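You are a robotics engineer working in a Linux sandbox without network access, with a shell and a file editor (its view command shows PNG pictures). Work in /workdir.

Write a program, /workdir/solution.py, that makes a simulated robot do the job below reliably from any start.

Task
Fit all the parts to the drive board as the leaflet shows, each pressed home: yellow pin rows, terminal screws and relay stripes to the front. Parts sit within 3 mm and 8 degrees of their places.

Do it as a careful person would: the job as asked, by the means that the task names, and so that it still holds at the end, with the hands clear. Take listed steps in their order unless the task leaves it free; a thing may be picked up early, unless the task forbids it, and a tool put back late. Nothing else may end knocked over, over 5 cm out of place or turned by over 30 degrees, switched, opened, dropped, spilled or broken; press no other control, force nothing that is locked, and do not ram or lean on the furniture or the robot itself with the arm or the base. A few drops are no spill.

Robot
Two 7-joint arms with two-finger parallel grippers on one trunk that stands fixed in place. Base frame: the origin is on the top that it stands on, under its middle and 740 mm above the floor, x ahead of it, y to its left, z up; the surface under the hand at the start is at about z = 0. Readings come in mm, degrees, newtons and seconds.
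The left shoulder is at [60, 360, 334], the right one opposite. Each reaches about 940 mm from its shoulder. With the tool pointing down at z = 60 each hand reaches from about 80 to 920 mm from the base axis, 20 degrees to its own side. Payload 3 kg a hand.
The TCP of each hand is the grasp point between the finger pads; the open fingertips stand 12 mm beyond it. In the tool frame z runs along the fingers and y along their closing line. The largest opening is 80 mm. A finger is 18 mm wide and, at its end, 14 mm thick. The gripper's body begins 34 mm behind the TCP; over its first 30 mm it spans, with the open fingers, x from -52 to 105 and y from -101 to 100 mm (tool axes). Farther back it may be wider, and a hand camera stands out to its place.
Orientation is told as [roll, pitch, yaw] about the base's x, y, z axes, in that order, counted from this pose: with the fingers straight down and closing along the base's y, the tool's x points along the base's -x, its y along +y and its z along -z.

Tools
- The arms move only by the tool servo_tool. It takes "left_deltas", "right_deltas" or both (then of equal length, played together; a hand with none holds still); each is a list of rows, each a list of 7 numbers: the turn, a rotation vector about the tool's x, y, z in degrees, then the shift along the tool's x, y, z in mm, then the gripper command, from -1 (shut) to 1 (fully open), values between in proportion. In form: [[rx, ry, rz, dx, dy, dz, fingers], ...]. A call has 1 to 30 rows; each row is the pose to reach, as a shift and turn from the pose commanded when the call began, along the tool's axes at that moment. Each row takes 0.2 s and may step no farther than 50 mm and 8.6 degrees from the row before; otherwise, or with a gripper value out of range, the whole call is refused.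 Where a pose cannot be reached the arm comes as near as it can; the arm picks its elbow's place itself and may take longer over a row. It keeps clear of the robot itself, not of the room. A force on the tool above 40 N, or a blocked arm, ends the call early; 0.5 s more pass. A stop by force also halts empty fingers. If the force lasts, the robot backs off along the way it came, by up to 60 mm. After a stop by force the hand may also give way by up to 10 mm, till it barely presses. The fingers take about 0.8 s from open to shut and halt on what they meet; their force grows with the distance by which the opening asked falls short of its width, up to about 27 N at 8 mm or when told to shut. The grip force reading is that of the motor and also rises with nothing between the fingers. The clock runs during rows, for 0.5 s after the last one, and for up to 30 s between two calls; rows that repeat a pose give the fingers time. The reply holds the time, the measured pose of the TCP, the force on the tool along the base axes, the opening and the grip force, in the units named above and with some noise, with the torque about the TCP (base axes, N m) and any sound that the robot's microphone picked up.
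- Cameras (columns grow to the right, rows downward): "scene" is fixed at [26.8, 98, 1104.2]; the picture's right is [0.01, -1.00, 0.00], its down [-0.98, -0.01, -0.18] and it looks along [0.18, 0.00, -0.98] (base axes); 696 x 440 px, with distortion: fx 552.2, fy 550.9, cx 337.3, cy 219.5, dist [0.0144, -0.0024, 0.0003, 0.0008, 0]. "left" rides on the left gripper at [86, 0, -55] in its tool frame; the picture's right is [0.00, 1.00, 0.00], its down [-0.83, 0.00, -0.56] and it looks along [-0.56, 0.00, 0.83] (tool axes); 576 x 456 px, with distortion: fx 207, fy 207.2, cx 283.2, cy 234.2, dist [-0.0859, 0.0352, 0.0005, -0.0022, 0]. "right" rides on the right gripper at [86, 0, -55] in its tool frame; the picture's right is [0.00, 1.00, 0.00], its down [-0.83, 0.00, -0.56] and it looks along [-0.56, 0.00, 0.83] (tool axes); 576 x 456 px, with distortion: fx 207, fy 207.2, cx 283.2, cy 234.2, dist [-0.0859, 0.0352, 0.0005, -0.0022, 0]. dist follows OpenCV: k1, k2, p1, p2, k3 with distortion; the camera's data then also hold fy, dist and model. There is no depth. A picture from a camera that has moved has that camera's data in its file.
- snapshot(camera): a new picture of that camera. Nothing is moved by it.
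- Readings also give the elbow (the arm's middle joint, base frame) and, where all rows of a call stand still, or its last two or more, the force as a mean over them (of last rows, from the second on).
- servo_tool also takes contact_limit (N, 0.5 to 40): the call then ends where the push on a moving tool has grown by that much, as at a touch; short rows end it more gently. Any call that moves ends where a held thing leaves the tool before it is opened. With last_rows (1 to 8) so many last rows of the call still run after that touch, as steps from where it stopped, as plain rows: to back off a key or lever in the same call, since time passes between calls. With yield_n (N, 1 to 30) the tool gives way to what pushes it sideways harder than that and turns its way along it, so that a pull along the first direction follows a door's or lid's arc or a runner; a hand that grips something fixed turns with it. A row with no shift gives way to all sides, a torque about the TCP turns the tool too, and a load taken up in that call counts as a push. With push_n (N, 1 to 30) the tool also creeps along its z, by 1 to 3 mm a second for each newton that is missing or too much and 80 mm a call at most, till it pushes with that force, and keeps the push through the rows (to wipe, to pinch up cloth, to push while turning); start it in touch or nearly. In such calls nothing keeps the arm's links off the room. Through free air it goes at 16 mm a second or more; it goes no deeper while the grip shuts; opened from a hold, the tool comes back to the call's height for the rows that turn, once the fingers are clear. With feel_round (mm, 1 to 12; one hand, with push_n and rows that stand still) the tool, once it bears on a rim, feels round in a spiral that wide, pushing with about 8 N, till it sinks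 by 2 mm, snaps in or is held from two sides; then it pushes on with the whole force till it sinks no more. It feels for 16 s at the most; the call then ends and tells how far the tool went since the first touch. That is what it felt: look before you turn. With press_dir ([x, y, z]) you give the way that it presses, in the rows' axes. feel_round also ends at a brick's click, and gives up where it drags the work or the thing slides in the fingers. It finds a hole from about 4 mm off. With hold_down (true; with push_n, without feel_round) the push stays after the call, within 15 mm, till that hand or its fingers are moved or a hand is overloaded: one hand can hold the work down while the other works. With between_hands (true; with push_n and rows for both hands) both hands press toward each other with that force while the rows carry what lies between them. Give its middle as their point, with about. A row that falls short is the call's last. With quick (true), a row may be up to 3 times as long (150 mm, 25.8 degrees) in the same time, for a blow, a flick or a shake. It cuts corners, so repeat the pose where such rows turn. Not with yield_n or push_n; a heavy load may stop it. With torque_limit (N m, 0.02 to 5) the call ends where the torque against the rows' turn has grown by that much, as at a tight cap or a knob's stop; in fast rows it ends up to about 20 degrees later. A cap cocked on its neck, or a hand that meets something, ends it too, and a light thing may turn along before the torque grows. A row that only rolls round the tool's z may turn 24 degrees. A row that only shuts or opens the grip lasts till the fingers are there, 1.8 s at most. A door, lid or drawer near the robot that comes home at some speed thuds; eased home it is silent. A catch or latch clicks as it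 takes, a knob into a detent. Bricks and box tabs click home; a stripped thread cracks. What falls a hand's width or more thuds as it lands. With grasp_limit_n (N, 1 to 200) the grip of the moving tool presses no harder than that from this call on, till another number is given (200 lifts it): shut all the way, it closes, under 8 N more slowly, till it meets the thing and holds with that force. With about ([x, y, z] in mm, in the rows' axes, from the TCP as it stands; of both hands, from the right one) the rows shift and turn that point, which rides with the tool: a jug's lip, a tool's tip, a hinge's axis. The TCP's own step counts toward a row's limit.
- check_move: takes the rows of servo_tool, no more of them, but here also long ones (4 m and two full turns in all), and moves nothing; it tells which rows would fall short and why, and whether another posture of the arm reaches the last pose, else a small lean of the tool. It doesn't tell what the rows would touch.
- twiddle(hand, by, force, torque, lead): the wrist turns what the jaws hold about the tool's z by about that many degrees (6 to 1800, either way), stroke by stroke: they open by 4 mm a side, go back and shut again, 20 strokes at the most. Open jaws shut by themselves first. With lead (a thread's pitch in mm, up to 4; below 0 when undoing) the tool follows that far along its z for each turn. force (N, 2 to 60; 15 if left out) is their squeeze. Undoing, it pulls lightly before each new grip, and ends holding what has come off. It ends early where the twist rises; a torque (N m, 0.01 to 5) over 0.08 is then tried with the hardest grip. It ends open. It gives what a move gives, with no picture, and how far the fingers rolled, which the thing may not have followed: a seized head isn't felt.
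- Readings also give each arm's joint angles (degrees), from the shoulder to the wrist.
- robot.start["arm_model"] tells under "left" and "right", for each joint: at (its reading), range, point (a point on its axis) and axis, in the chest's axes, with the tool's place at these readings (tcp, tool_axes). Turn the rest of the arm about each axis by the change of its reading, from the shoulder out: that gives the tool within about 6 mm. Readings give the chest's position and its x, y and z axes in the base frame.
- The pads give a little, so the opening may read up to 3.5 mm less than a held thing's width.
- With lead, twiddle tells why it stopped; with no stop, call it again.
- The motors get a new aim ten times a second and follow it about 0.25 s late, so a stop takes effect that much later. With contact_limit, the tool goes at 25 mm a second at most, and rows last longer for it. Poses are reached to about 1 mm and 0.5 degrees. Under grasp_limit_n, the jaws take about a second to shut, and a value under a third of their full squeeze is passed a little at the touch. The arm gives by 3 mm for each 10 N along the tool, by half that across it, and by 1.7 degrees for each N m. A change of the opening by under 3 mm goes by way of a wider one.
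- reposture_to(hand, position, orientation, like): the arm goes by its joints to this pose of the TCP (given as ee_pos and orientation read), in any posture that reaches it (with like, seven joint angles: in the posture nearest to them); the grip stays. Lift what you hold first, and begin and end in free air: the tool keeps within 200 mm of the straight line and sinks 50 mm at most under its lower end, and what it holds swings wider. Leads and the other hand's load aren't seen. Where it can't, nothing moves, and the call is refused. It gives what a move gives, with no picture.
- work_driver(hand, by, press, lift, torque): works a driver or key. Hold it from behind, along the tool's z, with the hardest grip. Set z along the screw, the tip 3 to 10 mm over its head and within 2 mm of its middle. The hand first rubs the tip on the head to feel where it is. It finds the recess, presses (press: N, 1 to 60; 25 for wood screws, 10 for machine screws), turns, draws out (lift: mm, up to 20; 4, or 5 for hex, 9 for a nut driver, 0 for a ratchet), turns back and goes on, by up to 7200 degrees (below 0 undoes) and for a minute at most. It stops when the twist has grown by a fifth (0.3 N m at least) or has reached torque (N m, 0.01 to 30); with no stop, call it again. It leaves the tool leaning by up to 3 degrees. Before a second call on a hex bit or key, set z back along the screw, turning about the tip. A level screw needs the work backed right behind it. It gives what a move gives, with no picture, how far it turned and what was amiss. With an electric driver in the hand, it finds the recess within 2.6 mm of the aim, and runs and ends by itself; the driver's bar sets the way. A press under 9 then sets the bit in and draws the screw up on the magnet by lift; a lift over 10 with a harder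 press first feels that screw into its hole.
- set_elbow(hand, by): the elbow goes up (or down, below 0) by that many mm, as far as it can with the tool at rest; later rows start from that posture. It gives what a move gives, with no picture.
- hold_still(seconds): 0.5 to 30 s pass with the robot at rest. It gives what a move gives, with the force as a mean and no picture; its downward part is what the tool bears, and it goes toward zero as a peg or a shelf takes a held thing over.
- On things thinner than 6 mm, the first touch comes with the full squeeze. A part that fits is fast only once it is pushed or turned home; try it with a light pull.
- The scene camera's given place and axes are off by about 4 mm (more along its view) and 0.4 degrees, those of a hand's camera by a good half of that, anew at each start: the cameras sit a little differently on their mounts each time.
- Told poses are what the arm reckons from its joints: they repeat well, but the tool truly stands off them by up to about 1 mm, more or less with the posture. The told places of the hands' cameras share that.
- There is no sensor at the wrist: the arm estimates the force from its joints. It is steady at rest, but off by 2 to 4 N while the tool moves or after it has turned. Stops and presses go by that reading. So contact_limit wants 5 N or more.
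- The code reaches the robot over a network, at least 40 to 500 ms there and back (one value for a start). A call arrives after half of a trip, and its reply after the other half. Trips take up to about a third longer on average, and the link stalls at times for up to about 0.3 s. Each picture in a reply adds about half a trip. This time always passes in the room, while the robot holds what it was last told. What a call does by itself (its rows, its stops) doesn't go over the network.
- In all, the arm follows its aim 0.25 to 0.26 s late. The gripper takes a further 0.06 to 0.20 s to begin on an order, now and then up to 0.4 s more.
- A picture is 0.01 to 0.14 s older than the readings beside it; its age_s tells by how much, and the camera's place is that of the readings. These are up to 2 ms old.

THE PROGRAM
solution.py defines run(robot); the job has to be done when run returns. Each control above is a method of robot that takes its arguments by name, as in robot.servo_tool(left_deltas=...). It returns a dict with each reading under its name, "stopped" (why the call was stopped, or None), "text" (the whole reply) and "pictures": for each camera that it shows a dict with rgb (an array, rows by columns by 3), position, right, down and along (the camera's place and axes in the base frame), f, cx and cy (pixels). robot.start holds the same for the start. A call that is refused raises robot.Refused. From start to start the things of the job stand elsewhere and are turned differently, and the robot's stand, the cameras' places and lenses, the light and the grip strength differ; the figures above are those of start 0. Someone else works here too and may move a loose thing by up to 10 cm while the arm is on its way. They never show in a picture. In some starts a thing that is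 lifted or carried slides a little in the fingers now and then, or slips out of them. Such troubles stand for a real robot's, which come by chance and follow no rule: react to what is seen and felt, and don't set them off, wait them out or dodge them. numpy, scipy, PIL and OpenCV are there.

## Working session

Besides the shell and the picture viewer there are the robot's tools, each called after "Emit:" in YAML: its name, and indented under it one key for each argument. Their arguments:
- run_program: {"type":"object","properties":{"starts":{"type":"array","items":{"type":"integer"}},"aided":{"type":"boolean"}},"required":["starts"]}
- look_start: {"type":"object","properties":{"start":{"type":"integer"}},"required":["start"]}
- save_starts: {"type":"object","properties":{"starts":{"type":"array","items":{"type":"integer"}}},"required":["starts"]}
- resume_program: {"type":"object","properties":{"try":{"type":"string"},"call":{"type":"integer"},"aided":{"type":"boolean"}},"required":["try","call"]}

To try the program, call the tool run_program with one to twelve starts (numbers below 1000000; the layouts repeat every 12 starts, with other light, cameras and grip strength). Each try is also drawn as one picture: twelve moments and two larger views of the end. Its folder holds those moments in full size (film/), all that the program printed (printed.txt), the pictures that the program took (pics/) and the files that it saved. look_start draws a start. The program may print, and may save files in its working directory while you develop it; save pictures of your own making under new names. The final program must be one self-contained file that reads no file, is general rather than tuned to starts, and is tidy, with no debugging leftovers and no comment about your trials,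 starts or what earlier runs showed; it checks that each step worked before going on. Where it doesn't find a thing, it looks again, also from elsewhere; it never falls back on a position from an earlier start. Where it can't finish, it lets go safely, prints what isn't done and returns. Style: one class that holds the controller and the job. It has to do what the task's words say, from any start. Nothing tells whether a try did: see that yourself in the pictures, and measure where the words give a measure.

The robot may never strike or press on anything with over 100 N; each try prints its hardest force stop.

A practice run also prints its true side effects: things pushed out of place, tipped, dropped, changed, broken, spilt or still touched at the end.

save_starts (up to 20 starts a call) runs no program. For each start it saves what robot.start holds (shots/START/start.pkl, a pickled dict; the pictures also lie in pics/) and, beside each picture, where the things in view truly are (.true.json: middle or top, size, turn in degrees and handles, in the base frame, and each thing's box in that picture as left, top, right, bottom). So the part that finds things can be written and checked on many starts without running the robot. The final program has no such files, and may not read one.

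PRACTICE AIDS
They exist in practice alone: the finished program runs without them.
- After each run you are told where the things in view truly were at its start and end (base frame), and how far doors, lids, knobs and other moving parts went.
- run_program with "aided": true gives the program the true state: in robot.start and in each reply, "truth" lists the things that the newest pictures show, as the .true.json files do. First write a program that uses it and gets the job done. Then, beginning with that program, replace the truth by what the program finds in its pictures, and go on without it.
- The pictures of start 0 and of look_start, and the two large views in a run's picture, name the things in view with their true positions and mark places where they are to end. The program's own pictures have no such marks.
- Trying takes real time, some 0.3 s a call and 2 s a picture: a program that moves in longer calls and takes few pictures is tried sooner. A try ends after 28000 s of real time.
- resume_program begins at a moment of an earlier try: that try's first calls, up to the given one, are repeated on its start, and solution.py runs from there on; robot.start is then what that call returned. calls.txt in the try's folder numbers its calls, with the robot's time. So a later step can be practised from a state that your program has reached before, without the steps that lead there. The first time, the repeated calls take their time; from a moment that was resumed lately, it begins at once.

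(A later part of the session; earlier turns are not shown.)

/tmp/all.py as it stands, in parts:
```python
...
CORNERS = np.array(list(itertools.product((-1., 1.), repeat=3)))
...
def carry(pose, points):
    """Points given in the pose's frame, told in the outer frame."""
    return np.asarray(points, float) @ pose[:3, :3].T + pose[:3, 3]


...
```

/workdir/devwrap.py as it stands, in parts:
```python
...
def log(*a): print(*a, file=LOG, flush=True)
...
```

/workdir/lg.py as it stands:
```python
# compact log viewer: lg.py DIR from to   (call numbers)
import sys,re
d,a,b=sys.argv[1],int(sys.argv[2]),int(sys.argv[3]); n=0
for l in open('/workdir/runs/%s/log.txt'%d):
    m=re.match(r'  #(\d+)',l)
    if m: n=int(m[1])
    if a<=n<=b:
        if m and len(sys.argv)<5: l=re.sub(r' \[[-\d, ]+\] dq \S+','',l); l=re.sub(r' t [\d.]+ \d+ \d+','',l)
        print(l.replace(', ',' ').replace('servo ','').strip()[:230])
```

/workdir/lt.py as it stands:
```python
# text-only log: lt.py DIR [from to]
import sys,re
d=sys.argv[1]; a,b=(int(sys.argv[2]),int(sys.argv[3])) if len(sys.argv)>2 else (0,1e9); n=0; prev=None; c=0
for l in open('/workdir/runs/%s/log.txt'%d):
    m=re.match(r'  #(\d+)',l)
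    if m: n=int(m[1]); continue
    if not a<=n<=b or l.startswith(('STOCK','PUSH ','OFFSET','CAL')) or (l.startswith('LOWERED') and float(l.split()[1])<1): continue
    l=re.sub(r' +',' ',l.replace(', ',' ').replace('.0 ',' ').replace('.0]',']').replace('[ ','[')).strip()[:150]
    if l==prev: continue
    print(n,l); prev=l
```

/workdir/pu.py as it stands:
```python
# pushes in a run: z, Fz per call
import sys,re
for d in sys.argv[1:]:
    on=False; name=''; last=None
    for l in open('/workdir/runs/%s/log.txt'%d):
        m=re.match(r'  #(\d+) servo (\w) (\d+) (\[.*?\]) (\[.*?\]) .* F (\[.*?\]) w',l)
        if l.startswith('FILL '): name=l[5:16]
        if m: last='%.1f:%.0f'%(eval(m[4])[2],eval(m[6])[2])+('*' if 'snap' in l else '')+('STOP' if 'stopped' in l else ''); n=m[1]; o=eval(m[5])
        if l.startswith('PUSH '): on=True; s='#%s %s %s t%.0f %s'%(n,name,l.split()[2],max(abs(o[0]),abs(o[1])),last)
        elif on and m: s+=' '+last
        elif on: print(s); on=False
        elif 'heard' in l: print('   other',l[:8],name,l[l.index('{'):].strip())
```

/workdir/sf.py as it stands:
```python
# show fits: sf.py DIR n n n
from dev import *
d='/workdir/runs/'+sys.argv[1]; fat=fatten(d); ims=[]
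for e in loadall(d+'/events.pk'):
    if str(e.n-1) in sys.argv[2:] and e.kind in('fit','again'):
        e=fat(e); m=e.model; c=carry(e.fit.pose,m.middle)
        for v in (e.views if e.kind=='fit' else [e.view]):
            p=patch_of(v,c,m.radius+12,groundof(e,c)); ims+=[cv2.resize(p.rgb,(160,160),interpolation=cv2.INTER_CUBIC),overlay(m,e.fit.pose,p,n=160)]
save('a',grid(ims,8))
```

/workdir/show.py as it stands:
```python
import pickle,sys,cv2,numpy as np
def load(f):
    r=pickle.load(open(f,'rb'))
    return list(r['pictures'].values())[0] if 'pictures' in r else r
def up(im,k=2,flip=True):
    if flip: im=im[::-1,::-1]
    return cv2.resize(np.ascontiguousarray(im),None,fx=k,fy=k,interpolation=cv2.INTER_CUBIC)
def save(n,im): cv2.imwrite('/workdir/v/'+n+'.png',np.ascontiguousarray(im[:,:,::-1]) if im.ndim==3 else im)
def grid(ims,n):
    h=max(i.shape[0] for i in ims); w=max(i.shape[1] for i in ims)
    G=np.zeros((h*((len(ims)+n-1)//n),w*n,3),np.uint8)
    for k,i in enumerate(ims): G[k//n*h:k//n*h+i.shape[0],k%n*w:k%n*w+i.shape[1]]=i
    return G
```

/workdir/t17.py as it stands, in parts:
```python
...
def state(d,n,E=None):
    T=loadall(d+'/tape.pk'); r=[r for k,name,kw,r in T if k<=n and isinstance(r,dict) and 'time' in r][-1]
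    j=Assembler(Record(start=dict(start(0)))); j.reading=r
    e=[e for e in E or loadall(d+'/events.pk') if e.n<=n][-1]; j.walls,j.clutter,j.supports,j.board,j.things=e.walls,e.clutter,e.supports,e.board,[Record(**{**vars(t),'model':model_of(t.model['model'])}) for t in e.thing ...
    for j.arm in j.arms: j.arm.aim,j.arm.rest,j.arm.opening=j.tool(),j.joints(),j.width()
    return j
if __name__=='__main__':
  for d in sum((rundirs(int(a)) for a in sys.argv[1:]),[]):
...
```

Emit:
run_program:
  starts: [96,97,99,101]
  aided: true

```text
start 96: the program ran to its end; ended at 2073 s after 1018 calls; force stops 0; side effects: none; picture: runs/018_start96/film.png
truly, at the start (base frame, mm): blue processor module middle [225.0, 228.0, 20.0], turned -19.0 degrees; purple gyro module middle [417.0, 501.0, 5.0], turned 83.0 degrees; red driver module middle [445.0, 360.0, 11.0], turned 20.0 degrees; green terminal plug middle [214.0, 157.0, 6.0], turned 84.0 degrees; red driver module middle [442.0, 452.0, 11.0], turned -9.0 degrees; green terminal plug middle [256.0, -167.0, 10.0], turned -68.0 degrees; red driver module middle [418.0, 19.0, 11.0], turned 131.0 degrees; green terminal plug middle [149.0, 106.0, 10.0], turned 160.0 degrees; orange terminal plug middle [185.0, -167.0, 10.0], turned 58.0 degrees; black relay middle [428.0, -66.0, 23.0], turned -90.0 degrees; black relay middle [426.0, -244.0, 18.0], turned -82.0 degrees; red blade fuse middle [290.0, -275.0, 2.0], turned 140.0 degrees; blue blade fuse middle [475.0, -54.0, 2.0], turned -94.0 degrees; yellow blade fuse middle [417.0, 45.0, 2.0], turned 43.0 degrees; leaflet middle [584.0, 209.0, 133.0], turned -87.0 degrees; leaflet middle [554.0, -495.0, 133.0], turned -90.0 degrees
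truly, at the end (base frame, mm): blue processor module middle [278.0, 206.0, 31.0], turned -90.0 degrees; purple gyro module middle [278.0, 148.0, 29.0], turned -90.0 degrees; white radio module middle [278.0, 98.0, 31.0], turned -90.0 degrees; red driver module middle [328.0, 224.0, 35.0], turned -90.0 degrees; green terminal plug middle [374.0, 224.0, 33.0], turned -90.0 degrees; red driver module middle [328.0, 144.0, 36.0], turned -90.0 degrees; green terminal plug middle [374.0, 144.0, 33.0], turned -90.0 degrees; red driver module middle [328.0, 184.0, 35.0], turned -90.0 degrees; green terminal plug middle [374.0, 184.0, 33.0], turned -90.0 degrees; orange terminal plug middle [374.0, 50.0, 33.0], turned -90.0 degrees; black relay middle [372.0, 98.0, 40.0], turned -90.0 degrees; black relay middle [328.0, 98.0, 41.0], turned -90.0 degrees; red blade fuse middle [338.0, 50.0, 35.0], turned 90.0 degrees; blue blade fuse middle [306.0, 50.0, 34.0], turned -90.0 degrees; yellow blade fuse middle [274.0, 50.0, 34.0], turned 90.0 degrees

start 97: the program ran to its end; ended at 1753 s after 882 calls; force stops 0; side effects: none; picture: runs/018_start97/film.png
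truly, at the start (base frame, mm): blue processor module middle [431.0, 295.0, 7.0], turned -100.0 degrees; purple gyro module middle [352.0, 391.0, 19.0], turned 164.0 degrees; white radio module middle [416.0, 85.0, 9.0], turned -12.0 degrees; red driver module middle [455.0, 416.0, 11.0], turned 18.0 degrees; green terminal plug middle [138.0, 27.0, 10.0], turned -34.0 degrees; red driver module middle [398.0, 517.0, 11.0], turned -117.0 degrees; green terminal plug middle [397.0, -133.0, 10.0], turned 74.0 degrees; red driver module middle [454.0, 485.0, 11.0], turned 167.0 degrees; green terminal plug middle [281.0, -264.0, 10.0], turned -93.0 degrees; orange terminal plug middle [264.0, -222.0, 10.0], turned 16.0 degrees; black relay middle [390.0, 7.0, 24.0], turned -13.0 degrees; black relay middle [323.0, -108.0, 23.0], turned 86.0 degrees; red blade fuse middle [141.0, 94.0, 2.0], turned 47.0 degrees; blue blade fuse middle [408.0, -96.0, 2.0], turned 79.0 degrees; yellow blade fuse middle [434.0, 183.0, 2.0], turned -115.0 degrees; leaflet middle [587.0, 79.0, 133.0], turned -95.0 degrees
truly, at the end (base frame, mm): blue processor module middle [278.0, 206.0, 31.0], turned -89.0 degrees; purple gyro module middle [278.0, 148.0, 30.0], turned -90.0 degrees; white radio module middle [278.0, 98.0, 31.0], turned -90.0 degrees; red driver module middle [328.0, 225.0, 36.0], turned -90.0 degrees; green terminal plug middle [374.0, 224.0, 33.0], turned -90.0 degrees; red driver module middle [328.0, 144.0, 36.0], turned -90.0 degrees; green terminal plug middle [374.0, 184.0, 33.0], turned -90.0 degrees; red driver module middle [328.0, 184.0, 35.0], turned -91.0 degrees; green terminal plug middle [374.0, 144.0, 33.0], turned -90.0 degrees; orange terminal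 plug middle [374.0, 50.0, 33.0], turned -90.0 degrees; black relay middle [372.0, 98.0, 41.0], turned -90.0 degrees; black relay middle [328.0, 98.0, 40.0], turned -90.0 degrees; red blade fuse middle [338.0, 50.0, 35.0], turned 90.0 degrees; blue blade fuse middle [306.0, 50.0, 34.0], turned -90.0 degrees; yellow blade fuse middle [274.0, 50.0, 34.0], turned -90.0 degrees

start 99: the program ran to its end; ended at 1703 s after 904 calls; force stops 0; side effects: none; picture: runs/018_start99/film.png
truly, at the start (base frame, mm): blue processor module middle [336.0, 431.0, 12.0], turned 99.0 degrees; purple gyro module middle [314.0, 333.0, 5.0], turned 55.0 degrees; white radio module middle [286.0, 344.0, 6.0], turned 164.0 degrees; red driver module middle [392.0, 302.0, 11.0], turned -144.0 degrees; green terminal plug middle [188.0, -162.0, 10.0], turned 76.0 degrees; red driver module middle [189.0, 214.0, 11.0], turned -177.0 degrees; green terminal plug middle [143.0, -47.0, 10.0], turned 70.0 degrees; red driver module middle [423.0, 204.0, 11.0], turned 33.0 degrees; green terminal plug middle [449.0, -92.0, 10.0], turned -146.0 degrees; orange terminal plug middle [506.0, -193.0, 10.0], turned 99.0 degrees; black relay middle [392.0, 13.0, 24.0], turned -32.0 degrees; black relay middle [376.0, -122.0, 23.0], turned 90.0 degrees; red blade fuse middle [319.0, -31.0, 2.0], turned -157.0 degrees; blue blade fuse middle [452.0, -135.0, 2.0], turned -20.0 degrees; yellow blade fuse middle [140.0, 57.0, 2.0], turned 169.0 degrees; leaflet middle [605.0, 88.0, 133.0], turned -98.0 degrees
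truly, at the end (base frame, mm): blue processor module middle [278.0, 207.0, 32.0], turned -90.0 degrees; purple gyro module middle [278.0, 148.0, 29.0], turned -90.0 degrees; white radio module middle [278.0, 98.0, 31.0], turned -90.0 degrees; red driver module middle [328.0, 184.0, 35.0], turned -90.0 degrees; green terminal plug middle [374.0, 144.0, 32.0], turned -90.0 degrees; red driver module middle [328.0, 145.0, 36.0], turned -90.0 degrees; green terminal plug middle [374.0, 184.0, 33.0], turned -90.0 degrees; red driver module middle [328.0, 224.0, 35.0], turned -90.0 degrees; green terminal plug middle [374.0, 225.0, 33.0], turned -90.0 degrees; orange terminal plug middle [374.0, 50.0, 32.0], turned -90.0 degrees; black relay middle [372.0, 98.0, 40.0], turned -90.0 degrees; black relay middle [328.0, 98.0, 41.0], turned -90.0 degrees; red blade fuse middle [338.0, 51.0, 34.0], turned -90.0 degrees; blue blade fuse middle [306.0, 50.0, 34.0], turned -90.0 degrees; yellow blade fuse middle [274.0, 50.0, 34.0], turned -90.0 degrees

start 101: the program ran to its end; ended at 2451 s after 1081 calls; force stops 0; side effects: none; picture: runs/018_start101/film.png
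truly, at the start (base frame, mm): blue processor module middle [350.0, 458.0, 21.0], turned -14.0 degrees; purple gyro module middle [132.0, 468.0, 5.0], turned 77.0 degrees; white radio module middle [198.0, 277.0, 6.0], turned -31.0 degrees; red driver module middle [419.0, 597.0, 11.0], turned -91.0 degrees; green terminal plug middle [185.0, -171.0, 10.0], turned 23.0 degrees; red driver module middle [447.0, 417.0, 11.0], turned -25.0 degrees; green terminal plug middle [252.0, 99.0, 16.0], turned -120.0 degrees; red driver module middle [452.0, 519.0, 11.0], turned -8.0 degrees; green terminal plug middle [409.0, -111.0, 10.0], turned 140.0 degrees; orange terminal plug middle [440.0, 21.0, 10.0], turned 14.0 degrees; black relay middle [342.0, 102.0, 24.0], turned -101.0 degrees; black relay middle [336.0, -47.0, 23.0], turned 86.0 degrees; red blade fuse middle [402.0, 30.0, 2.0], turned 133.0 degrees; blue blade fuse middle [446.0, -48.0, 2.0], turned 97.0 degrees; yellow blade fuse middle [154.0, 83.0, 2.0], turned 134.0 degrees; leaflet middle [586.0, 161.0, 133.0], turned -92.0 degrees
truly, at the end (base frame, mm): blue processor module middle [278.0, 306.0, 31.0], turned -90.0 degrees; purple gyro module middle [278.0, 249.0, 30.0], turned -90.0 degrees; white radio module middle [278.0, 198.0, 31.0], turned -90.0 degrees; red driver module middle [328.0, 244.0, 36.0], turned -91.0 degrees; green terminal plug middle [373.0, 244.0, 32.0], turned -91.0 degrees; red driver module middle [328.0, 324.0, 35.0], turned -90.0 degrees; green terminal plug middle [374.0, 325.0, 32.0], turned -90.0 degrees; red driver module middle [328.0, 284.0, 35.0], turned -90.0 degrees; green terminal plug middle [374.0, 284.0, 33.0], turned -90.0 degrees; orange terminal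 plug middle [374.0, 150.0, 33.0], turned -89.0 degrees; black relay middle [372.0, 198.0, 40.0], turned -90.0 degrees; black relay middle [328.0, 198.0, 40.0], turned -90.0 degrees; red blade fuse middle [338.0, 150.0, 34.0], turned -90.0 degrees; blue blade fuse middle [306.0, 150.0, 35.0], turned 90.0 degrees; yellow blade fuse middle [154.0, 83.0, 2.0], turned 134.0 degrees
Not done: a yellow blade fuse is not fitted.
```

```bash
cd /workdir; for d in 96 97 99 101; do echo == $d; python3 lt.py 018_start$d | grep "SETBACK\|PRESS\|UNFILLED" | cut -c1-150 | uniq -c -f1 | head -20; tail -1 runs/018_start$d/log.txt | sed 's/.* t / t /'; done; python3 pu.py 018_start96 018_start97| cut -c1-200
```

```text
== 96
      1 85 SETBACK no camera can get a view
      2 270 SETBACK the right arm stopped: stopped in row 5 (right hand): the held thing left the tool; the commanded pose is now the measured one
      1 460 SETBACK the red driver module has moved
      1 468 SETBACK the red driver module is not where it was seen
      1 621 SETBACK the left arm finds no way there
      1 621 SETBACK the left arm finds no way to its parking place
      1 621 SETBACK no camera can get a view
      1 621 SETBACK the left arm finds no way there
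 t 2072.8 1603 386 
== 97
      1 82 SETBACK no camera can get a view
      1 167 SETBACK the right arm stopped: stopped (right hand): the held thing left the tool; the commanded pose is now the measured one
      1 305 SETBACK the left arm stopped: stopped in row 12 (left hand): the held thing left the tool; the commanded pose is now the measured one
 t 1752.8 1417 332 
== 99
      1 80 SETBACK no camera can get a view
      1 476 PRESS
      1 486 SETBACK the yellow blade fuse does not go home
      1 491 PRESS
      1 500 SETBACK the yellow blade fuse does not go home
 t 1702.6 1415 355 
== 101
      1 109 SETBACK no camera can get a view
      1 194 SETBACK the purple gyro module is not where it was seen
      1 212 SETBACK no camera can get a view
      1 361 SETBACK the left arm stopped: stopped in row 6 (left hand): the held thing left the tool; the commanded pose is now the measured one
      1 484 SETBACK the left arm stopped: stopped (left hand): the held thing left the tool; the commanded pose is now the measured one
      1 617 SETBACK no camera can get a view
      1 627 SETBACK there is no way to take up the yellow blade fuse
      1 633 SETBACK no camera can get a view
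      5 639 SETBACK there is no way to take up the yellow blade fuse
      1 667 SETBACK no camera can get a view
      1 667 UNFILLED yellow blade fuse
      1 784 SETBACK the left arm stopped: stopped in row 17 (left hand): the held thing left the tool; the commanded pose is now the measured one
      1 1076 SETBACK no camera can get a view
      1 1076 UNFILLED yellow blade fuse
 t 2451.0 1833 460 
#180 white radio 0 t5 51.7:-1 50.0:3 47.8:8 47.3:10 45.8:9 44.3:9* 44.3:1
#235 purple gyro 0 t8 51.9:0 49.4:2 47.8:7 45.3:8 44.1:8* 44.1:1
#318 blue proces 0 t4 52.5:-1 50.2:2 49.2:8 49.0:9 48.5:12 47.8:14 46.6:16 44.3:12* 44.2:3
#351 red driver  0 t26 59.0:1 56.2:4 55.2:5 53.9:8 53.6:9 52.7:12 50.4:8* 50.4:7
#391 red driver  0 t20 58.3:1 56.0:2 54.6:6 53.0:8 52.6:10 50.0:9* 50.0:4
#512 red driver  0 t18 57.6:1 55.7:1 54.3:5 52.8:6 51.8:11 49.8:8* 49.8:5
#572 yellow blad 0 t46 51.2:1 49.1:1 47.5:3 47.1:8 46.0:9 45.2:12 45.0:12 42.7:9* 42.8:7
#648 blue blade  0 t48 51.6:0 49.8:2 48.6:3 47.5:9 47.3:9 46.5:10 46.3:11 44.3:10* 44.3:7
#694 red blade f 0 t47 50.7:0 49.2:2 48.0:6 46.6:9 46.2:11 44.3:9* 44.4:0
#732 orange term 0 t0 54.5:1 52.5:2 50.3:6 49.4:9 49.0:11 46.2:8* 46.2:5
#843 green termi 0 t1 55.0:2 52.8:1 51.0:6 50.0:10 49.5:11 49.3:13 46.5:8* 46.5:4
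#883 green termi 0 t1 55.0:-1 52.8:4 51.6:6 50.8:8 50.3:10 49.7:13 49.6:12 46.6:10* 46.6:4
#928 green termi 0 t1 53.7:1 51.7:2 49.9:7 49.2:10 48.5:12 45.8:10* 45.8:4
#955 black relay 0 t2 58.7:-1 56.4:1 54.5:5 53.3:7 52.6:10 52.1:13 51.4:15 49.1:13 47.7:15* 47.8:3
#996 black relay 0 t19 62.1:1 59.4:2 57.8:4 55.7:10 54.9:14 54.5:16 52.0:13* 52.0:0
#131 white radio 0 t5 50.0:-0 47.5:5 47.1:8 47.0:12 46.6:16 44.6:13* 44.6:5
#234 purple gyro 0 t5 51.8:0 49.3:1 47.7:6 46.7:6 44.0:6* 44.0:1
#266 blue proces 0 t9 50.1:0 48.2:4 47.5:6 47.1:12 46.9:12 46.0:14 43.4:11* 43.4:5
#340 red driver  0 t8 58.6:0 56.7:1 54.9:6 54.3:9 53.4:10 51.2:8* 51.2:4
#411 red driver  0 t11 56.5:-1 54.5:2 53.3:7 52.9:10 52.7:10 51.3:11 48.7:8* 48.7:4
#460 red driver  0 t52 61.7:0 60.5:-1 58.8:5 57.7:9 57.0:9 56.6:11 54.8:10* 54.7:2
#522 yellow blad 0 t36 50.9:3 49.3:3 47.7:7 46.5:12 46.3:12 44.1:7* 44.2:4
#587 blue blade  0 t31 52.5:0 50.5:3 49.4:6 48.4:9 47.7:12 45.2:9* 45.2:3
#630 red blade f 0 t47 51.6:1 49.7:2 48.5:4 46.7:10 46.2:12 44.5:8* 44.5:5
#681 orange term 0 t4 55.7:1 53.0:1 50.6:5 49.4:9 47.3:8 45.8:9* 45.8:6
#721 green termi 0 t4 55.1:0 52.6:0 51.0:4 50.1:9 49.6:10 48.9:12 48.5:14 45.5:10* 45.4:6
#752 green termi 0 t2 55.1:-0 52.8:0 51.6:6 50.9:9 49.9:10 49.7:10 49.1:13 45.8:12* 45.8:4
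#785 green termi 0 t1 55.1:1 52.3:1 50.8:8 49.5:10 48.8:11 46.3:10 45.6:10* 45.6:3
#820 black relay 0 t0 63.9:1 61.5:1 59.6:6 58.3:10 57.7:12 57.1:16 55.2:14 53.7:13* 53.7:3
#853 black relay 0 t1 58.0:-0 56.1:2 54.2:4 52.6:9 52.1:10 51.4:13 50.6:17 48.3:13 47.3:12* 47.3:3
```

View /workdir/runs/018_start96/film.png

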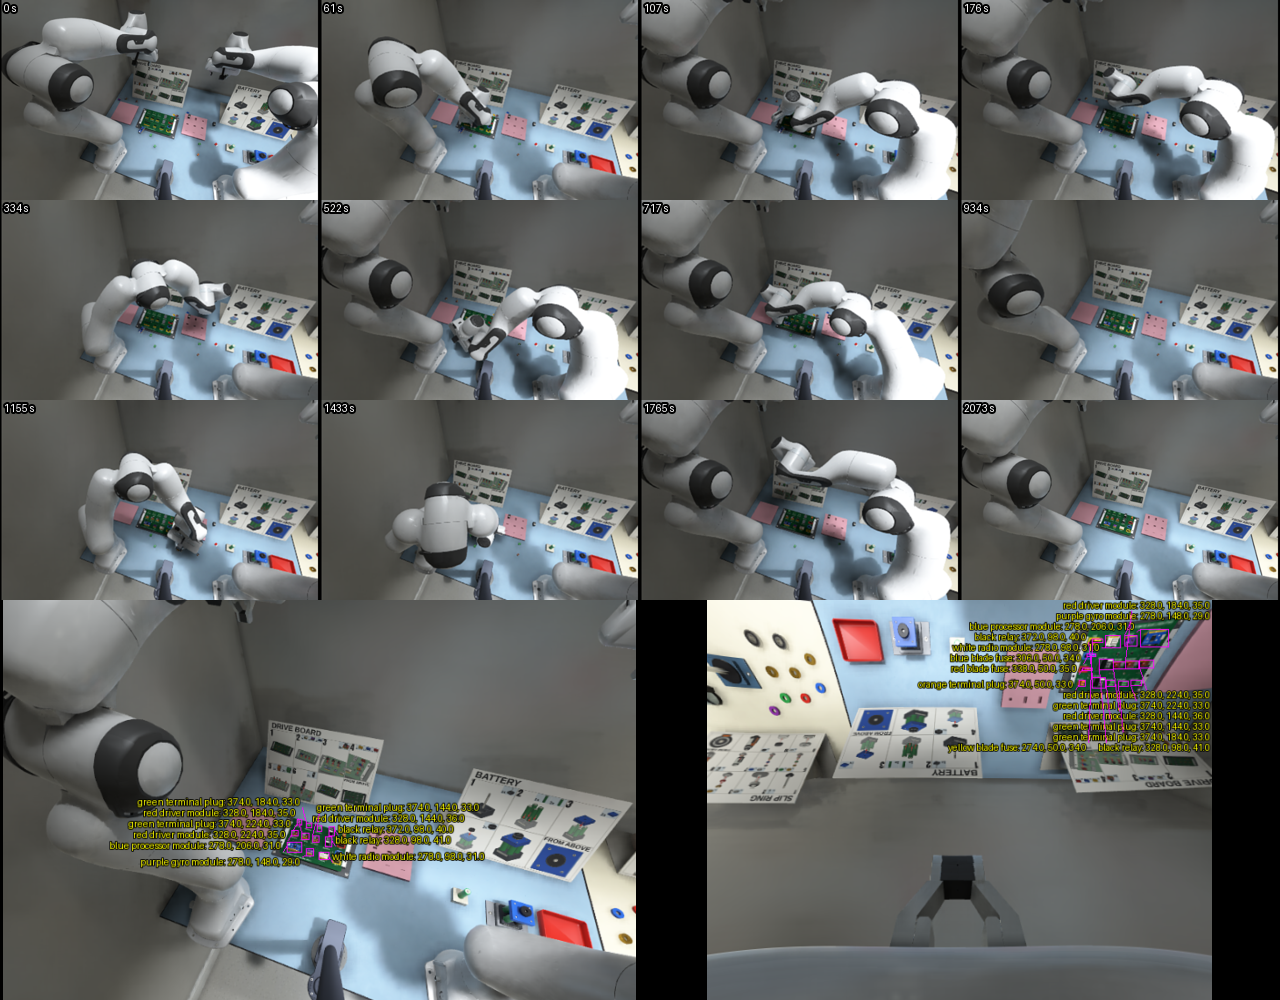

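```bash
cd /workdir && cp solution.py /workdir/v/solution_018.py; python3 lg.py 018_start96 243 296 | grep -v "^#.* w 0.0 \(19\|2\)" | cut -c1-190; grep "^  #16[5-6] \|^  #19[89] " runs/016_start0/log.txt | cut -c1-420
```

```text
#243 l 2 [276.5 150.2 114.3] [0.3 -7.5 -90.1] F [-1.9 -1.2 -1.1] w 25.1 0.2
#244 repos l 0 [512.4 7.0 295.2] [42.1 -27.5 -80.8] F [-0.6 1.1 -1.7] w 25.1 0.1
#245 repos l 0 [564.1 76.3 555.7] [43.1 -34.8 -48.9] F [-0.9 -0.3 -0.8] w 25.1 0.1
#246 repos l 0 [567.5 283.3 609.1] [23.0 -18.9 -9.7] F [0.2 0.4 0.1] w 25.1 0.0
#247 repos l 0 [478.3 360.9 662.4] [0.1 -0.1 0.0] F [1.1 1.6 0.1] w 25.1 0.0
#252 r 1 [206.4 149.3 100.6] [4.0 -33.6 -143.4] F [3.3 -0.3 -1.7] w 0.0 18.8
FIT purple gyro module e1.3 c1.3 r0.58 a0 rest [277.5 147.7  29.8] [-91.1   0. ] TRUE [278.0 148.0 29.0] -90.0 1
FILLED purple gyro module
FILL blue processor module -66 -42
FIT blue processor module e1.5 c1.2 r0.52 a0  [224.5 228.7  19.2] [-19.1   4.1] TRUE [225.0 228.0 20.0] -19.0 5
PLAN right y c2.1 w1.6 width 25.4 G [-0.2  0.  19.3] [-1 0.0 s16]>[-5 0.4 s13] SOCKET
#266 r 5 [223.5 228.8 63.0] [-0.2 -0.9 160.9] F [3.2 -1.3 -0.8] w 36.0 0.0
AGAIN  d [-0.1 -0.2  0. ] r [0.  0.  0.2] e1.1 c0.9 [224.5 228.9  19.2] [-19.2   4.1] TRUE [225.0 228.0 20.0] -19.0 5
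#268 r 11 [223.7 228.9 32.9] [-0.2 -0.9 160.9] F [0.0 -1.3 0.9] w 36.0 0.0
LOWERED 0.2
#269 r 1 [223.5 228.7 32.9] [-0.2 -0.9 160.9] F [0.9 -2.0 -0.1] w 24.6 24.5
SETBACK the right arm stopped: stopped in row 5 (right hand): the held thing left the tool; the commanded pose is now the measured one
STOCK green terminal plug [213.8 157.8   5.9]
STOCK green terminal plug [149.5 107.6   9.6]
STOCK green terminal plug [ 254.4 -166.4    9.5]
STOCK blue blade fuse [474.7 -54.4   3.4]
STOCK yellow blade fuse [416.7  45.3   1. ]
STOCK orange terminal plug [ 184.1 -165.8    9.7]
STOCK red blade fuse [ 289.3 -274.     1.7]
STOCK black relay [428.  -65.5  22.9]
STOCK black relay [ 424.8 -244.    17.2]
STOCK red driver module [417.4  19.    8.1]
STOCK red driver module [444.7 358.8  10.8]
STOCK red driver module [441.4 450.7  13.7]
STOCK blue processor module [224.2 229.8  19.1]
FIT blue processor module e1.6 c1.1 r0.57 a0  [223.8 229.7  19.2] [-22.1   4.9] TRUE [224.0 229.0 20.0] -22.0 5
PLAN right y c2.1 w1.6 width 25.4 G [-0.2  0.  19.3] [-2 0.0 s15]>[-5 0.4 s13] SOCKET
#287 r 15 [222.4 228.8 62.4] [-1.7 -0.5 158.0] F [1.6 -2.0 -1.2] w 36.0 0.1
AGAIN  d [-0.2  0.2 -0. ] r [-0.  -0.  -0.2] e1.1 c0.9 [223.6 229.6  19.2] [-21.9   4.9] TRUE [224.0 229.0 20.0] -22.0 5
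#289 r 11 [222.5 229.7 32.2] [-1.7 -0.6 158.2] F [-1.9 2.9 1.5] w 36.0 0.1
LOWERED -0.5
#290 r 1 [222.0 229.4 32.0] [-1.6 -0.6 158.1] F [-3.5 -1.4 1.4] w 24.6 24.8
SETBACK the right arm stopped: stopped in row 5 (right hand): the held thing left the tool; the commanded pose is now the measured one
  #165 servo l 5 [277.9, 98.3, 42.9] [0.0, 4.3, -89.7] [3, 16, 37, 159, -51, 17, -1] dq 3.0 F [-1.2, 0.3, 0.9] w 19.7 27.0 stopped in row 4 (left hand): the force on the tool passed its limit at 40 N (the readings are from after the stop); the commanded pose is now the measured one t 353.5 263 87 
  #166 servo l 4 [277.9, 98.3, 42.9] [0.0, 4.3, -89.7] [3, 16, 37, 159, -51, 17, -1] dq 1.0 F [-0.8, 0.2, 0.5] w 19.7 27.0  t 354.9 264 87 
  #198 servo r 6 [277.4, 100.0, 42.9] [0.1, 5.9, 89.9] [50, 28, 14, 130, -18, 30, -11] dq 1.0 F [-0.2, 0.8, 0.8] w 19.7 26.9 stopped in row 3 (right hand): the force on the tool passed its limit at 40 N (the readings are from after the stop); the commanded pose is now the measured one t 417.6 312 99 
  #199 servo r 4 [277.5, 100.0, 42.9] [0.1, 6.0, 89.9] [50, 28, 14, 130, -18, 30, -11] dq 0.0 F [0.6, 0.4, 0.5] w 19.7 26.6  t 419.1 313 99 
```

```bash
cd /workdir && python3 lt.py 018_start96 246 252 | cut -c1-30;  python3 sf.py 018_start96 $(python3 lt.py 018_start96 246 270 | grep "FIT\|AGAIN" | cut -d' ' -f1)
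```

```text
(no output)
```

View /workdir/v/a.png

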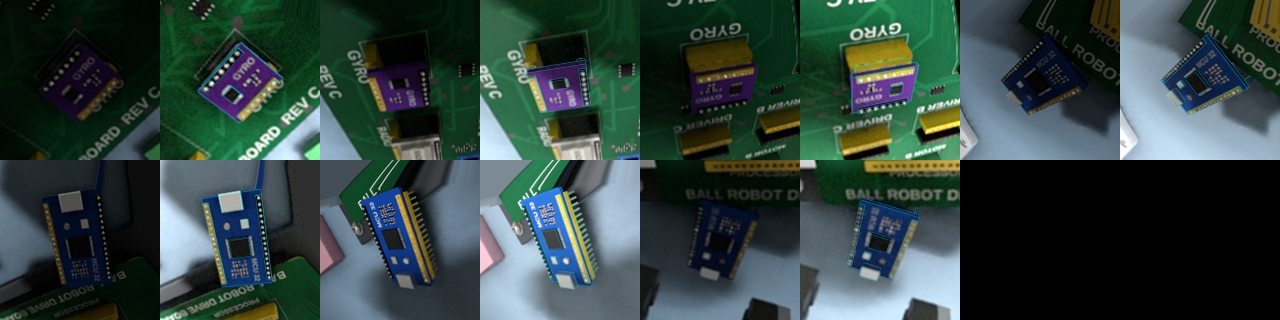

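```bash
cd /workdir && cat > dr.py <<'EOF'
# drops: context lines
import sys,re
for d in sys.argv[1:]:
    L=open('/workdir/runs/%s/log.txt'%d).read().split('\n')
    for i,l in enumerate(L):
        if l.startswith('  #') and 'left the tool' in l:
            p=[k for k in range(i) if L[k].startswith('PLAN')][-1]; f=[k for k in range(p) if L[k].startswith('FIT')][-1]; g=[k for k in range(i) if L[k].startswith('LOWERED')][-1]
            print(d,L[f][4:24],L[f].split('TRUE')[-1]); print('  ',L[p][5:])
            for x in L[g+1:i+1]:
                m=re.match(r'  #(\d+) (\w+) \w (\d+) (\[.*?\]) (\[.*?\]) .* F (\[.*?\]) w (\S+ \S+).* t (\S+)',x)
                print('     ',*(m.groups() if m else [x[:70]]),x[x.index('{'):] if '{' in x else '')
            name=L[f].split()[1:3]; n=next((x for x in L[i:] if x.startswith('FIT '+' '.join(name))),''); print('   then',n.split('TRUE')[-1])
EOF
python3 dr.py 018_start96 018_start97 018_start101 | tr -d , | cut -c1-150; python3 lg.py 018_start96 305 314 | cut -c1-150
```

```text
018_start96 blue processor modul  [225.0 228.0 20.0] -19.0 5
   right y c2.1 w1.6 width 25.4 G [-0.2  0.  19.3] [-1 0.0 s16]>[-5 0.4 s13] SOCKET
      269 servo 1 [223.5 228.7 32.9] [-0.2 -0.9 160.9] [0.9 -2.0 -0.1] 24.6 24.5 535.9 
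      270 servo 6 [224.8 228.4 49.9] [-0.2 -0.9 160.9] [-1.5 -2.3 0.8] 0.0 19.7 537.5 
   then  [224.0 229.0 20.0] -22.0 5
018_start96 blue processor modul  [224.0 229.0 20.0] -22.0 5
   right y c2.1 w1.6 width 25.4 G [-0.2  0.  19.3] [-2 0.0 s15]>[-5 0.4 s13] SOCKET
      290 servo 1 [222.0 229.4 32.0] [-1.6 -0.6 158.1] [-3.5 -1.4 1.4] 24.6 24.8 583.4 
      291 servo 5 [223.8 228.5 51.5] [-1.7 -0.6 158.2] [-0.9 -0.6 -0.4] 0.0 19.2 584.9 
   then  [204.0 225.0 7.0] -29.0 0
018_start97 purple gyro module e  [352.0 391.0 19.0] 164.0 0
   right x c2.8 w2.3 width 21.0 G [ 0.   1.  16.9] [5 0.0 s15]>[5 0.5 s12] SOCKET
      164 servo 1 [353.0 389.2 32.5] [0.0 5.1 -106.8] [0.4 1.1 1.5] 19.9 36.5 350.4 
      165 servo 6 [352.6 389.0 61.5] [0.0 5.1 -106.8] [2.2 -0.1 1.7] 19.9 37.2 352.2 
      166 servo 2 [352.1 389.1 91.8] [0.0 5.1 -106.8] [0.0 0.2 1.9] 19.9 36.6 353.7 
      167 repos 0 [311.3 306.3 108.4] [0.5 -3.7 132.9] [1.5 -0.7 0.8] 0.0 28.9 357.3 
   then  [186.0 369.0 9.0] 79.0 89
018_start97 red driver module e1  [455.0 416.0 11.0] 18.0 0
   left x c2.8 w1.4 width 9.0 G [-2.  -2.5 25.7] [-10 0.0 s16]>[-10 0.1 s81] SOCKET
      303 servo 1 [453.8 412.6 26.2] [0.1 -10.0 -72.5] [0.6 0.5 -0.1] 8.2 36.8 619.4 
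      304 servo 6 [453.9 413.1 55.7] [0.0 -10.0 -72.5] [0.7 -1.0 0.6] 8.2 36.5 621.2 
      305 servo 18 [380.4 306.0 69.5] [-0.2 -9.4 -134.0] [1.6 -1.0 0.6] 0.0 28.6 624.3 
   then  [416.0 355.0 11.0] -19.0 0
018_start101 blue processor modul  [350.0 458.0 21.0] -14.0 0
   left x c5.3 w2.4 width 45.6 G [-0.3  1.8 17.5] [-25 0.4 s28]>[-25 0.6 s100] SOCKET
      360 servo 1 [349.3 459.5 31.2] [0.2 -25.0 -104.6] [2.6 -0.7 1.3] 45.6 24.8 805.5 
      361 servo 6 [349.5 459.5 61.1] [0.2 -25.0 -104.6] [0.2 0.3 -0.3] 0.0 17.1 808.2 
   then  [352.0 456.0 21.0] -24.0 0
018_start101 red driver module e1  [452.0 519.0 11.0] -8.0 0
   left y c4.0 w2.1 width 9.0 G [ 2.   0.  27.9] [35 0.6 s10]>[35 0.8 s53] SOCKET
      480 servo 1 [453.6 519.2 27.6] [0.0 35.0 -8.3] [0.4 -1.5 -0.4] 8.1 25.1 1092.5 
      481 servo 5 [453.2 519.0 57.3] [-0.1 35.0 -8.4] [0.2 -1.0 -1.0] 8.1 25.3 1094.4 
      482 servo 3 [407.1 491.8 102.5] [0.0 35.0 -8.3] [0.2 -0.5 -1.3] 8.1 24.5 1096.0 
      483 repos 0 [387.0 378.3 124.2] [2.0 35.5 -47.7] [0.1 -0.8 -0.9] 1.6 0.0 1098.0 {'heard': 'thud'}
      484 repos 0 [386.7 378.2 123.9] [2.0 35.5 -48.0] [-0.8 -1.3 -2.5] 0.0 19.5 1099.1 
   then  [455.0 395.0 10.0] -171.0 108
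018_start101 orange terminal plug  [440.0 21.0 10.0] 14.0 0
   left x c13.5 w2.9 width 18.5 G [ -0.  -12.2   9.4] [-1 2.2 s8]>[-1 0.1 s45] @[367 504  16] t86
      782 servo 1 [402.0 30.3 14.7] [0.3 -1.1 -136.7] [0.1 -1.2 -0.5] 17.3 25.2 1779.8 
      783 servo 6 [401.6 30.0 44.1] [0.3 -1.2 -136.7] [0.3 -1.0 -0.1] 17.3 24.8 1781.9 
      784 servo 18 [378.9 439.5 59.0] [0.4 -1.4 -174.5] [0.4 -1.6 -0.5] 0.0 19.2 1786.2 
   then  [374.0 150.0 33.0] -89.0 0
#305 r 2 [190.4 282.8 94.2] [-6.7 -30.3 147.0] F [1.1 -1.9 -0.9] w 0.0 19.5
#306 repos r 0 [270.4 219.9 109.6] [-6.0 3.5 -109.7] F [-2.0 -0.1 0.0] w 0.0 19.1
#307 repos r 0 [219.0 149.5 96.7] [-4.4 -10.1 -57.5] F [-2.6 1.2 2.1] w 0.0 19.8
#308 r 2 [218.6 149.1 46.7] [-4.7 -10.3 -57.6] F [-1.0 0.5 2.7] w 0.0 19.2
FIT blue processor module e1.3 c1.1 r0.47 a0 rest [203.5 225.3   6.2] [-29.8   0. ] TRUE [204.0 225.0 7.0] -29.0 0
PLAN right y c2.1 w1.6 width 25.4 G [-0.2  0.  19.3] [-5 0.0 s15]>[-5 0.4 s13] SOCKET
#310 r 28 [203.3 225.3 49.8] [-0.1 -5.1 150.3] F [-2.2 -1.8 -0.2] w 36.0 0.1
AGAIN  d [-0.1  0.1  0. ] r [-0.  -0.  -0.1] e1.1 c1.0 [203.4 225.3   6.2] [-29.6   0. ] TRUE [204.0 225.0 7.0] -29.0 0
#312 r 11 [203.4 224.8 19.8] [-0.1 -5.1 150.4] F [1.7 2.2 1.3] w 36.0 0.1
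LOWERED -0.0
#313 r 1 [203.4 224.9 19.8] [-0.1 -5.1 150.4] F [2.2 2.1 1.4] w 24.6 24.9
#314 r 6 [203.3 224.9 49.4] [0.0 -5.1 150.4] F [1.8 2.4 0.0] w 24.6 24.8
```

```bash
cd /workdir && python3 lt.py 018_start101 605 640 | cut -c1-170 | uniq; cat > mp.py <<'EOF'
# map of a run's room at call n: mp.py DIR n
from dev import *
from t17 import state
def draw(j,name='a',extra=()):
    im=np.full((900,1500,3),255,np.uint8); P=lambda p:np.c_[900-p[:,1],780-p[:,0]].astype(np.int32)
    for B,c in ((j.fixed,(120,120,120)),(j.walls,(0,0,0)),(j.clutter,(255,0,0)),(j.supports,(0,150,0)),*[(t.boxes,(0,0,255)) for t in j.things],*extra):
        for p,h in zip(*B):
            C=carry(p,CORNERS*h); cv2.polylines(im,[cv2.convexHull(P(C))],True,c,1)
            if B is j.clutter: cv2.putText(im,'%d'%C[:,2].max(),P(C)[0].tolist(),0,.35,c)
    save(name,cv2.resize(im,None,fx=.7,fy=.7,interpolation=cv2.INTER_AREA))
if __name__=='__main__': draw(state('/workdir/runs/'+sys.argv[1],int(sys.argv[2])))
EOF
python3 mp.py 018_start101 627; cat src/f_room.py | sed -n 128,215p
```

```text
608 FIT red driver module e1.3 c0.9 r0.19 a0 rest [328.1 243.7 35.1] [-90. 0.] TRUE [328 244 36] -91 1
608 FILLED red driver module
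608 FILL yellow blade fuse 90 -46
617 FIT yellow blade fuse e2.3 c0.4 r0.88 a1 rest [279.8 144. 12.3] [89.3 0. ] TRUE [154 83 2] 134 87
617 SETBACK no camera can get a view
623 FIT yellow blade fuse e1.4 c0.4 r0.20 a0 [268.3 147.5 17.2] [-90.5 2.8] TRUE [154 83 2] 134 87
627 FIT yellow blade fuse e1 c1.1 r0.63 a0 [268.7 148.5 19.1] [87.2 11.7] TRUE [154 83 2] 134 87
627 SETBACK there is no way to take up the yellow blade fuse
633 FIT yellow blade fuse e2.2 c1 r0.88 a1 [267.5 155.6 12.2] [89.5 8.2] TRUE [154 83 2] 134 87
633 SETBACK no camera can get a view
639 FIT yellow blade fuse e0.8 c0.6 r0.85 a1 rest [269.3 147.1 20.5] [-91.7 86.3] TRUE [154 83 2] 134 87
639 SETBACK there is no way to take up the yellow blade fuse
        pads += [block_over(near[piece], PAD_HEIGHT, -1.) for piece in pieces(pink)[:1]]
    return joined(*pads)


def covered(cells, boxes, rim):
    """Which points of a grid lie within a rim of some boxes."""
    return (sphere_gaps(cells, rim, boxes) <= 0).any(-1)


def blocks_over(points, top):
    """Boxes that cover a patch of points closely."""
    pose, half = rectangle(points)
    local = carry(inverse(pose), points)[:, :2]
    if np.linalg.norm(local[:, None] - CORNERS[::2, :2] * half, axis=-1).min(0).max() < 70:
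        return block_over(points, top, 2)
    return joined(blocks_over(points[local[:, 0] < 0], top), blocks_over(points[local[:, 0] >= 0], top))


def lean_of(views, details, foot):
    """How far the front of a wide thing leans back for each mm of height: where the views agree on its print."""
    front = table_cells(0)[foot.any(1), foot.argmax(1)[foot.any(1)]]
    leans, heights = np.arange(0, .6, .04), np.arange(30., 200, 4)[:, None, None]
    agreement = [np.mean(share(views, details, front + heights * (Z + lean * X)) ** 2) for lean in leans]
    return leans[np.argmax(agreement)] if max(agreement) > 1.3 * np.median(agreement) else 0.


def find_clutter(views, known):
    """Boxes, layer on layer, round whatever else hides the table from the views and is larger than a part."""
    views = [masked(view, known) for view in views]
    pictures, cells, layer = table_pictures(views), table_cells(1), 40
    details = [blurred(light, 1.) - blurred(light, 6.) for _, _, light in map(tints, views)]

    def hidden(height):
        return share(views, pictures, table_cells(height), unseen=height == 0) < .27

    table = cells[opened(share(views, pictures, cells) > .5, 30)]
    on_table = ((cells >= table.min(0) - (0, 100, 0)) & (cells <= table.max(0) + (300, 100, 0))).all(-1)
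    feet = hidden(0) & on_table & ~covered(cells, known, 20)
    standing = ndimage.binary_propagation(opened(feet, 38) & hidden(layer), mask=opened(feet, 38))
    wide = [foot for foot in pieces(opened(standing, 100)) if foot.any(1).sum() * MAP_STEP > 350]
    wide, boxes = [(foot, lean_of(views, details, foot)) for foot in wide], []
    for height in range(0, TALLEST, layer):
        if height > layer:
            standing &= closed(hidden(height), 30)
        for foot, lean in wide:
            edge = ndimage.binary_dilation(foot, iterations=8) & feet
            standing &= ~edge | (edge.cumsum(1) * MAP_STEP > .9 * lean * height)
        boxes += [blocks_over(cells[piece], height + layer) for piece in pieces(opened(standing, 10))]
    return joined(*boxes)


def find_bare(views, pads, others):
    """Points of the table and of the pads round which the ground is even."""
    rough = [cv2.morphologyEx(tints(view)[2], cv2.MORPH_GRADIENT, disc(3, 1)) > .25 for view in views]
    levels = []
    for height in (0, PAD_HEIGHT):
        cells = table_cells(height)
        even = cv2.erode((share(views, rough, cells, unseen=1) < .25).astype(np.uint8), disc(44)) > 0
        levels.append(cells[::4, ::4][even[::4, ::4] & (cells[::4, ::4, 0] > 140)])
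    return (levels[0][~covered(levels[0], joined(pads, others), 45)],
            levels[1][covered(levels[1], (pads[0], pads[1] - (25, 25, 0)), 1)])


def sightings(views, board, hiding):
    """For each kind of part, the spots where the views agree on a small patch of its colours, and how plainly."""
    step, heights = 2.5, np.array([3, 10, 17, 24, 31])
    cells = plane(shift(board[0, 3] + 20, board[1, 3] - 60, 0), 320, 500, step)
    totals = np.full((len(heights), *cells.shape[:2], len(COLOURS)), -.04, np.float32)
    weights = np.full_like(totals[..., :1], .02)
    for view in views:
        view, away = masked(view, hiding), cells - view.pose[:3, 3]
        evidence = np.dstack(colour_evidence(blurred(view.rgb, .6), view.rgb[view.clear > 0]))
        for total, weight, height in zip(totals, weights, heights):
            pixels = project(view, cells + height * Z)
            near = (in_sight(view, pixels) * (1e5 / dot(away, away)) ** 2)[..., None].astype(np.float32)
            total += near * sample(evidence, pixels)
            weight += near
    layers = np.array([blurred(layer, 1.1) for layer in totals / weights])
    best, found = layers.max(0), {}
    ends = [(turn(Z, angle)[:2, 0] * 32 / step).round().astype(int) for angle in range(0, 180, 30)]
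    lines = np.max([np.minimum(np.roll(best, end, (0, 1)), np.roll(best, -end, (0, 1))) for end in ends], 0)
    for name in LOOKS:
        first, second = model_of(name).colours[:2]
        plainness = np.minimum((best - lines)[..., first], 1 + cv2.dilate((best - lines)[..., second], disc(22, step)))
        plainness = blurred(plainness, model_of(name).radius / 4 / step)
        peaks = (plainness == cv2.dilate(plainness, disc(30, step))) & (plainness > .6)
        found[name] = cells[peaks] + heights[layers[:, peaks, first].argmax(0), None] * Z, plainness[peaks]
    return found
```

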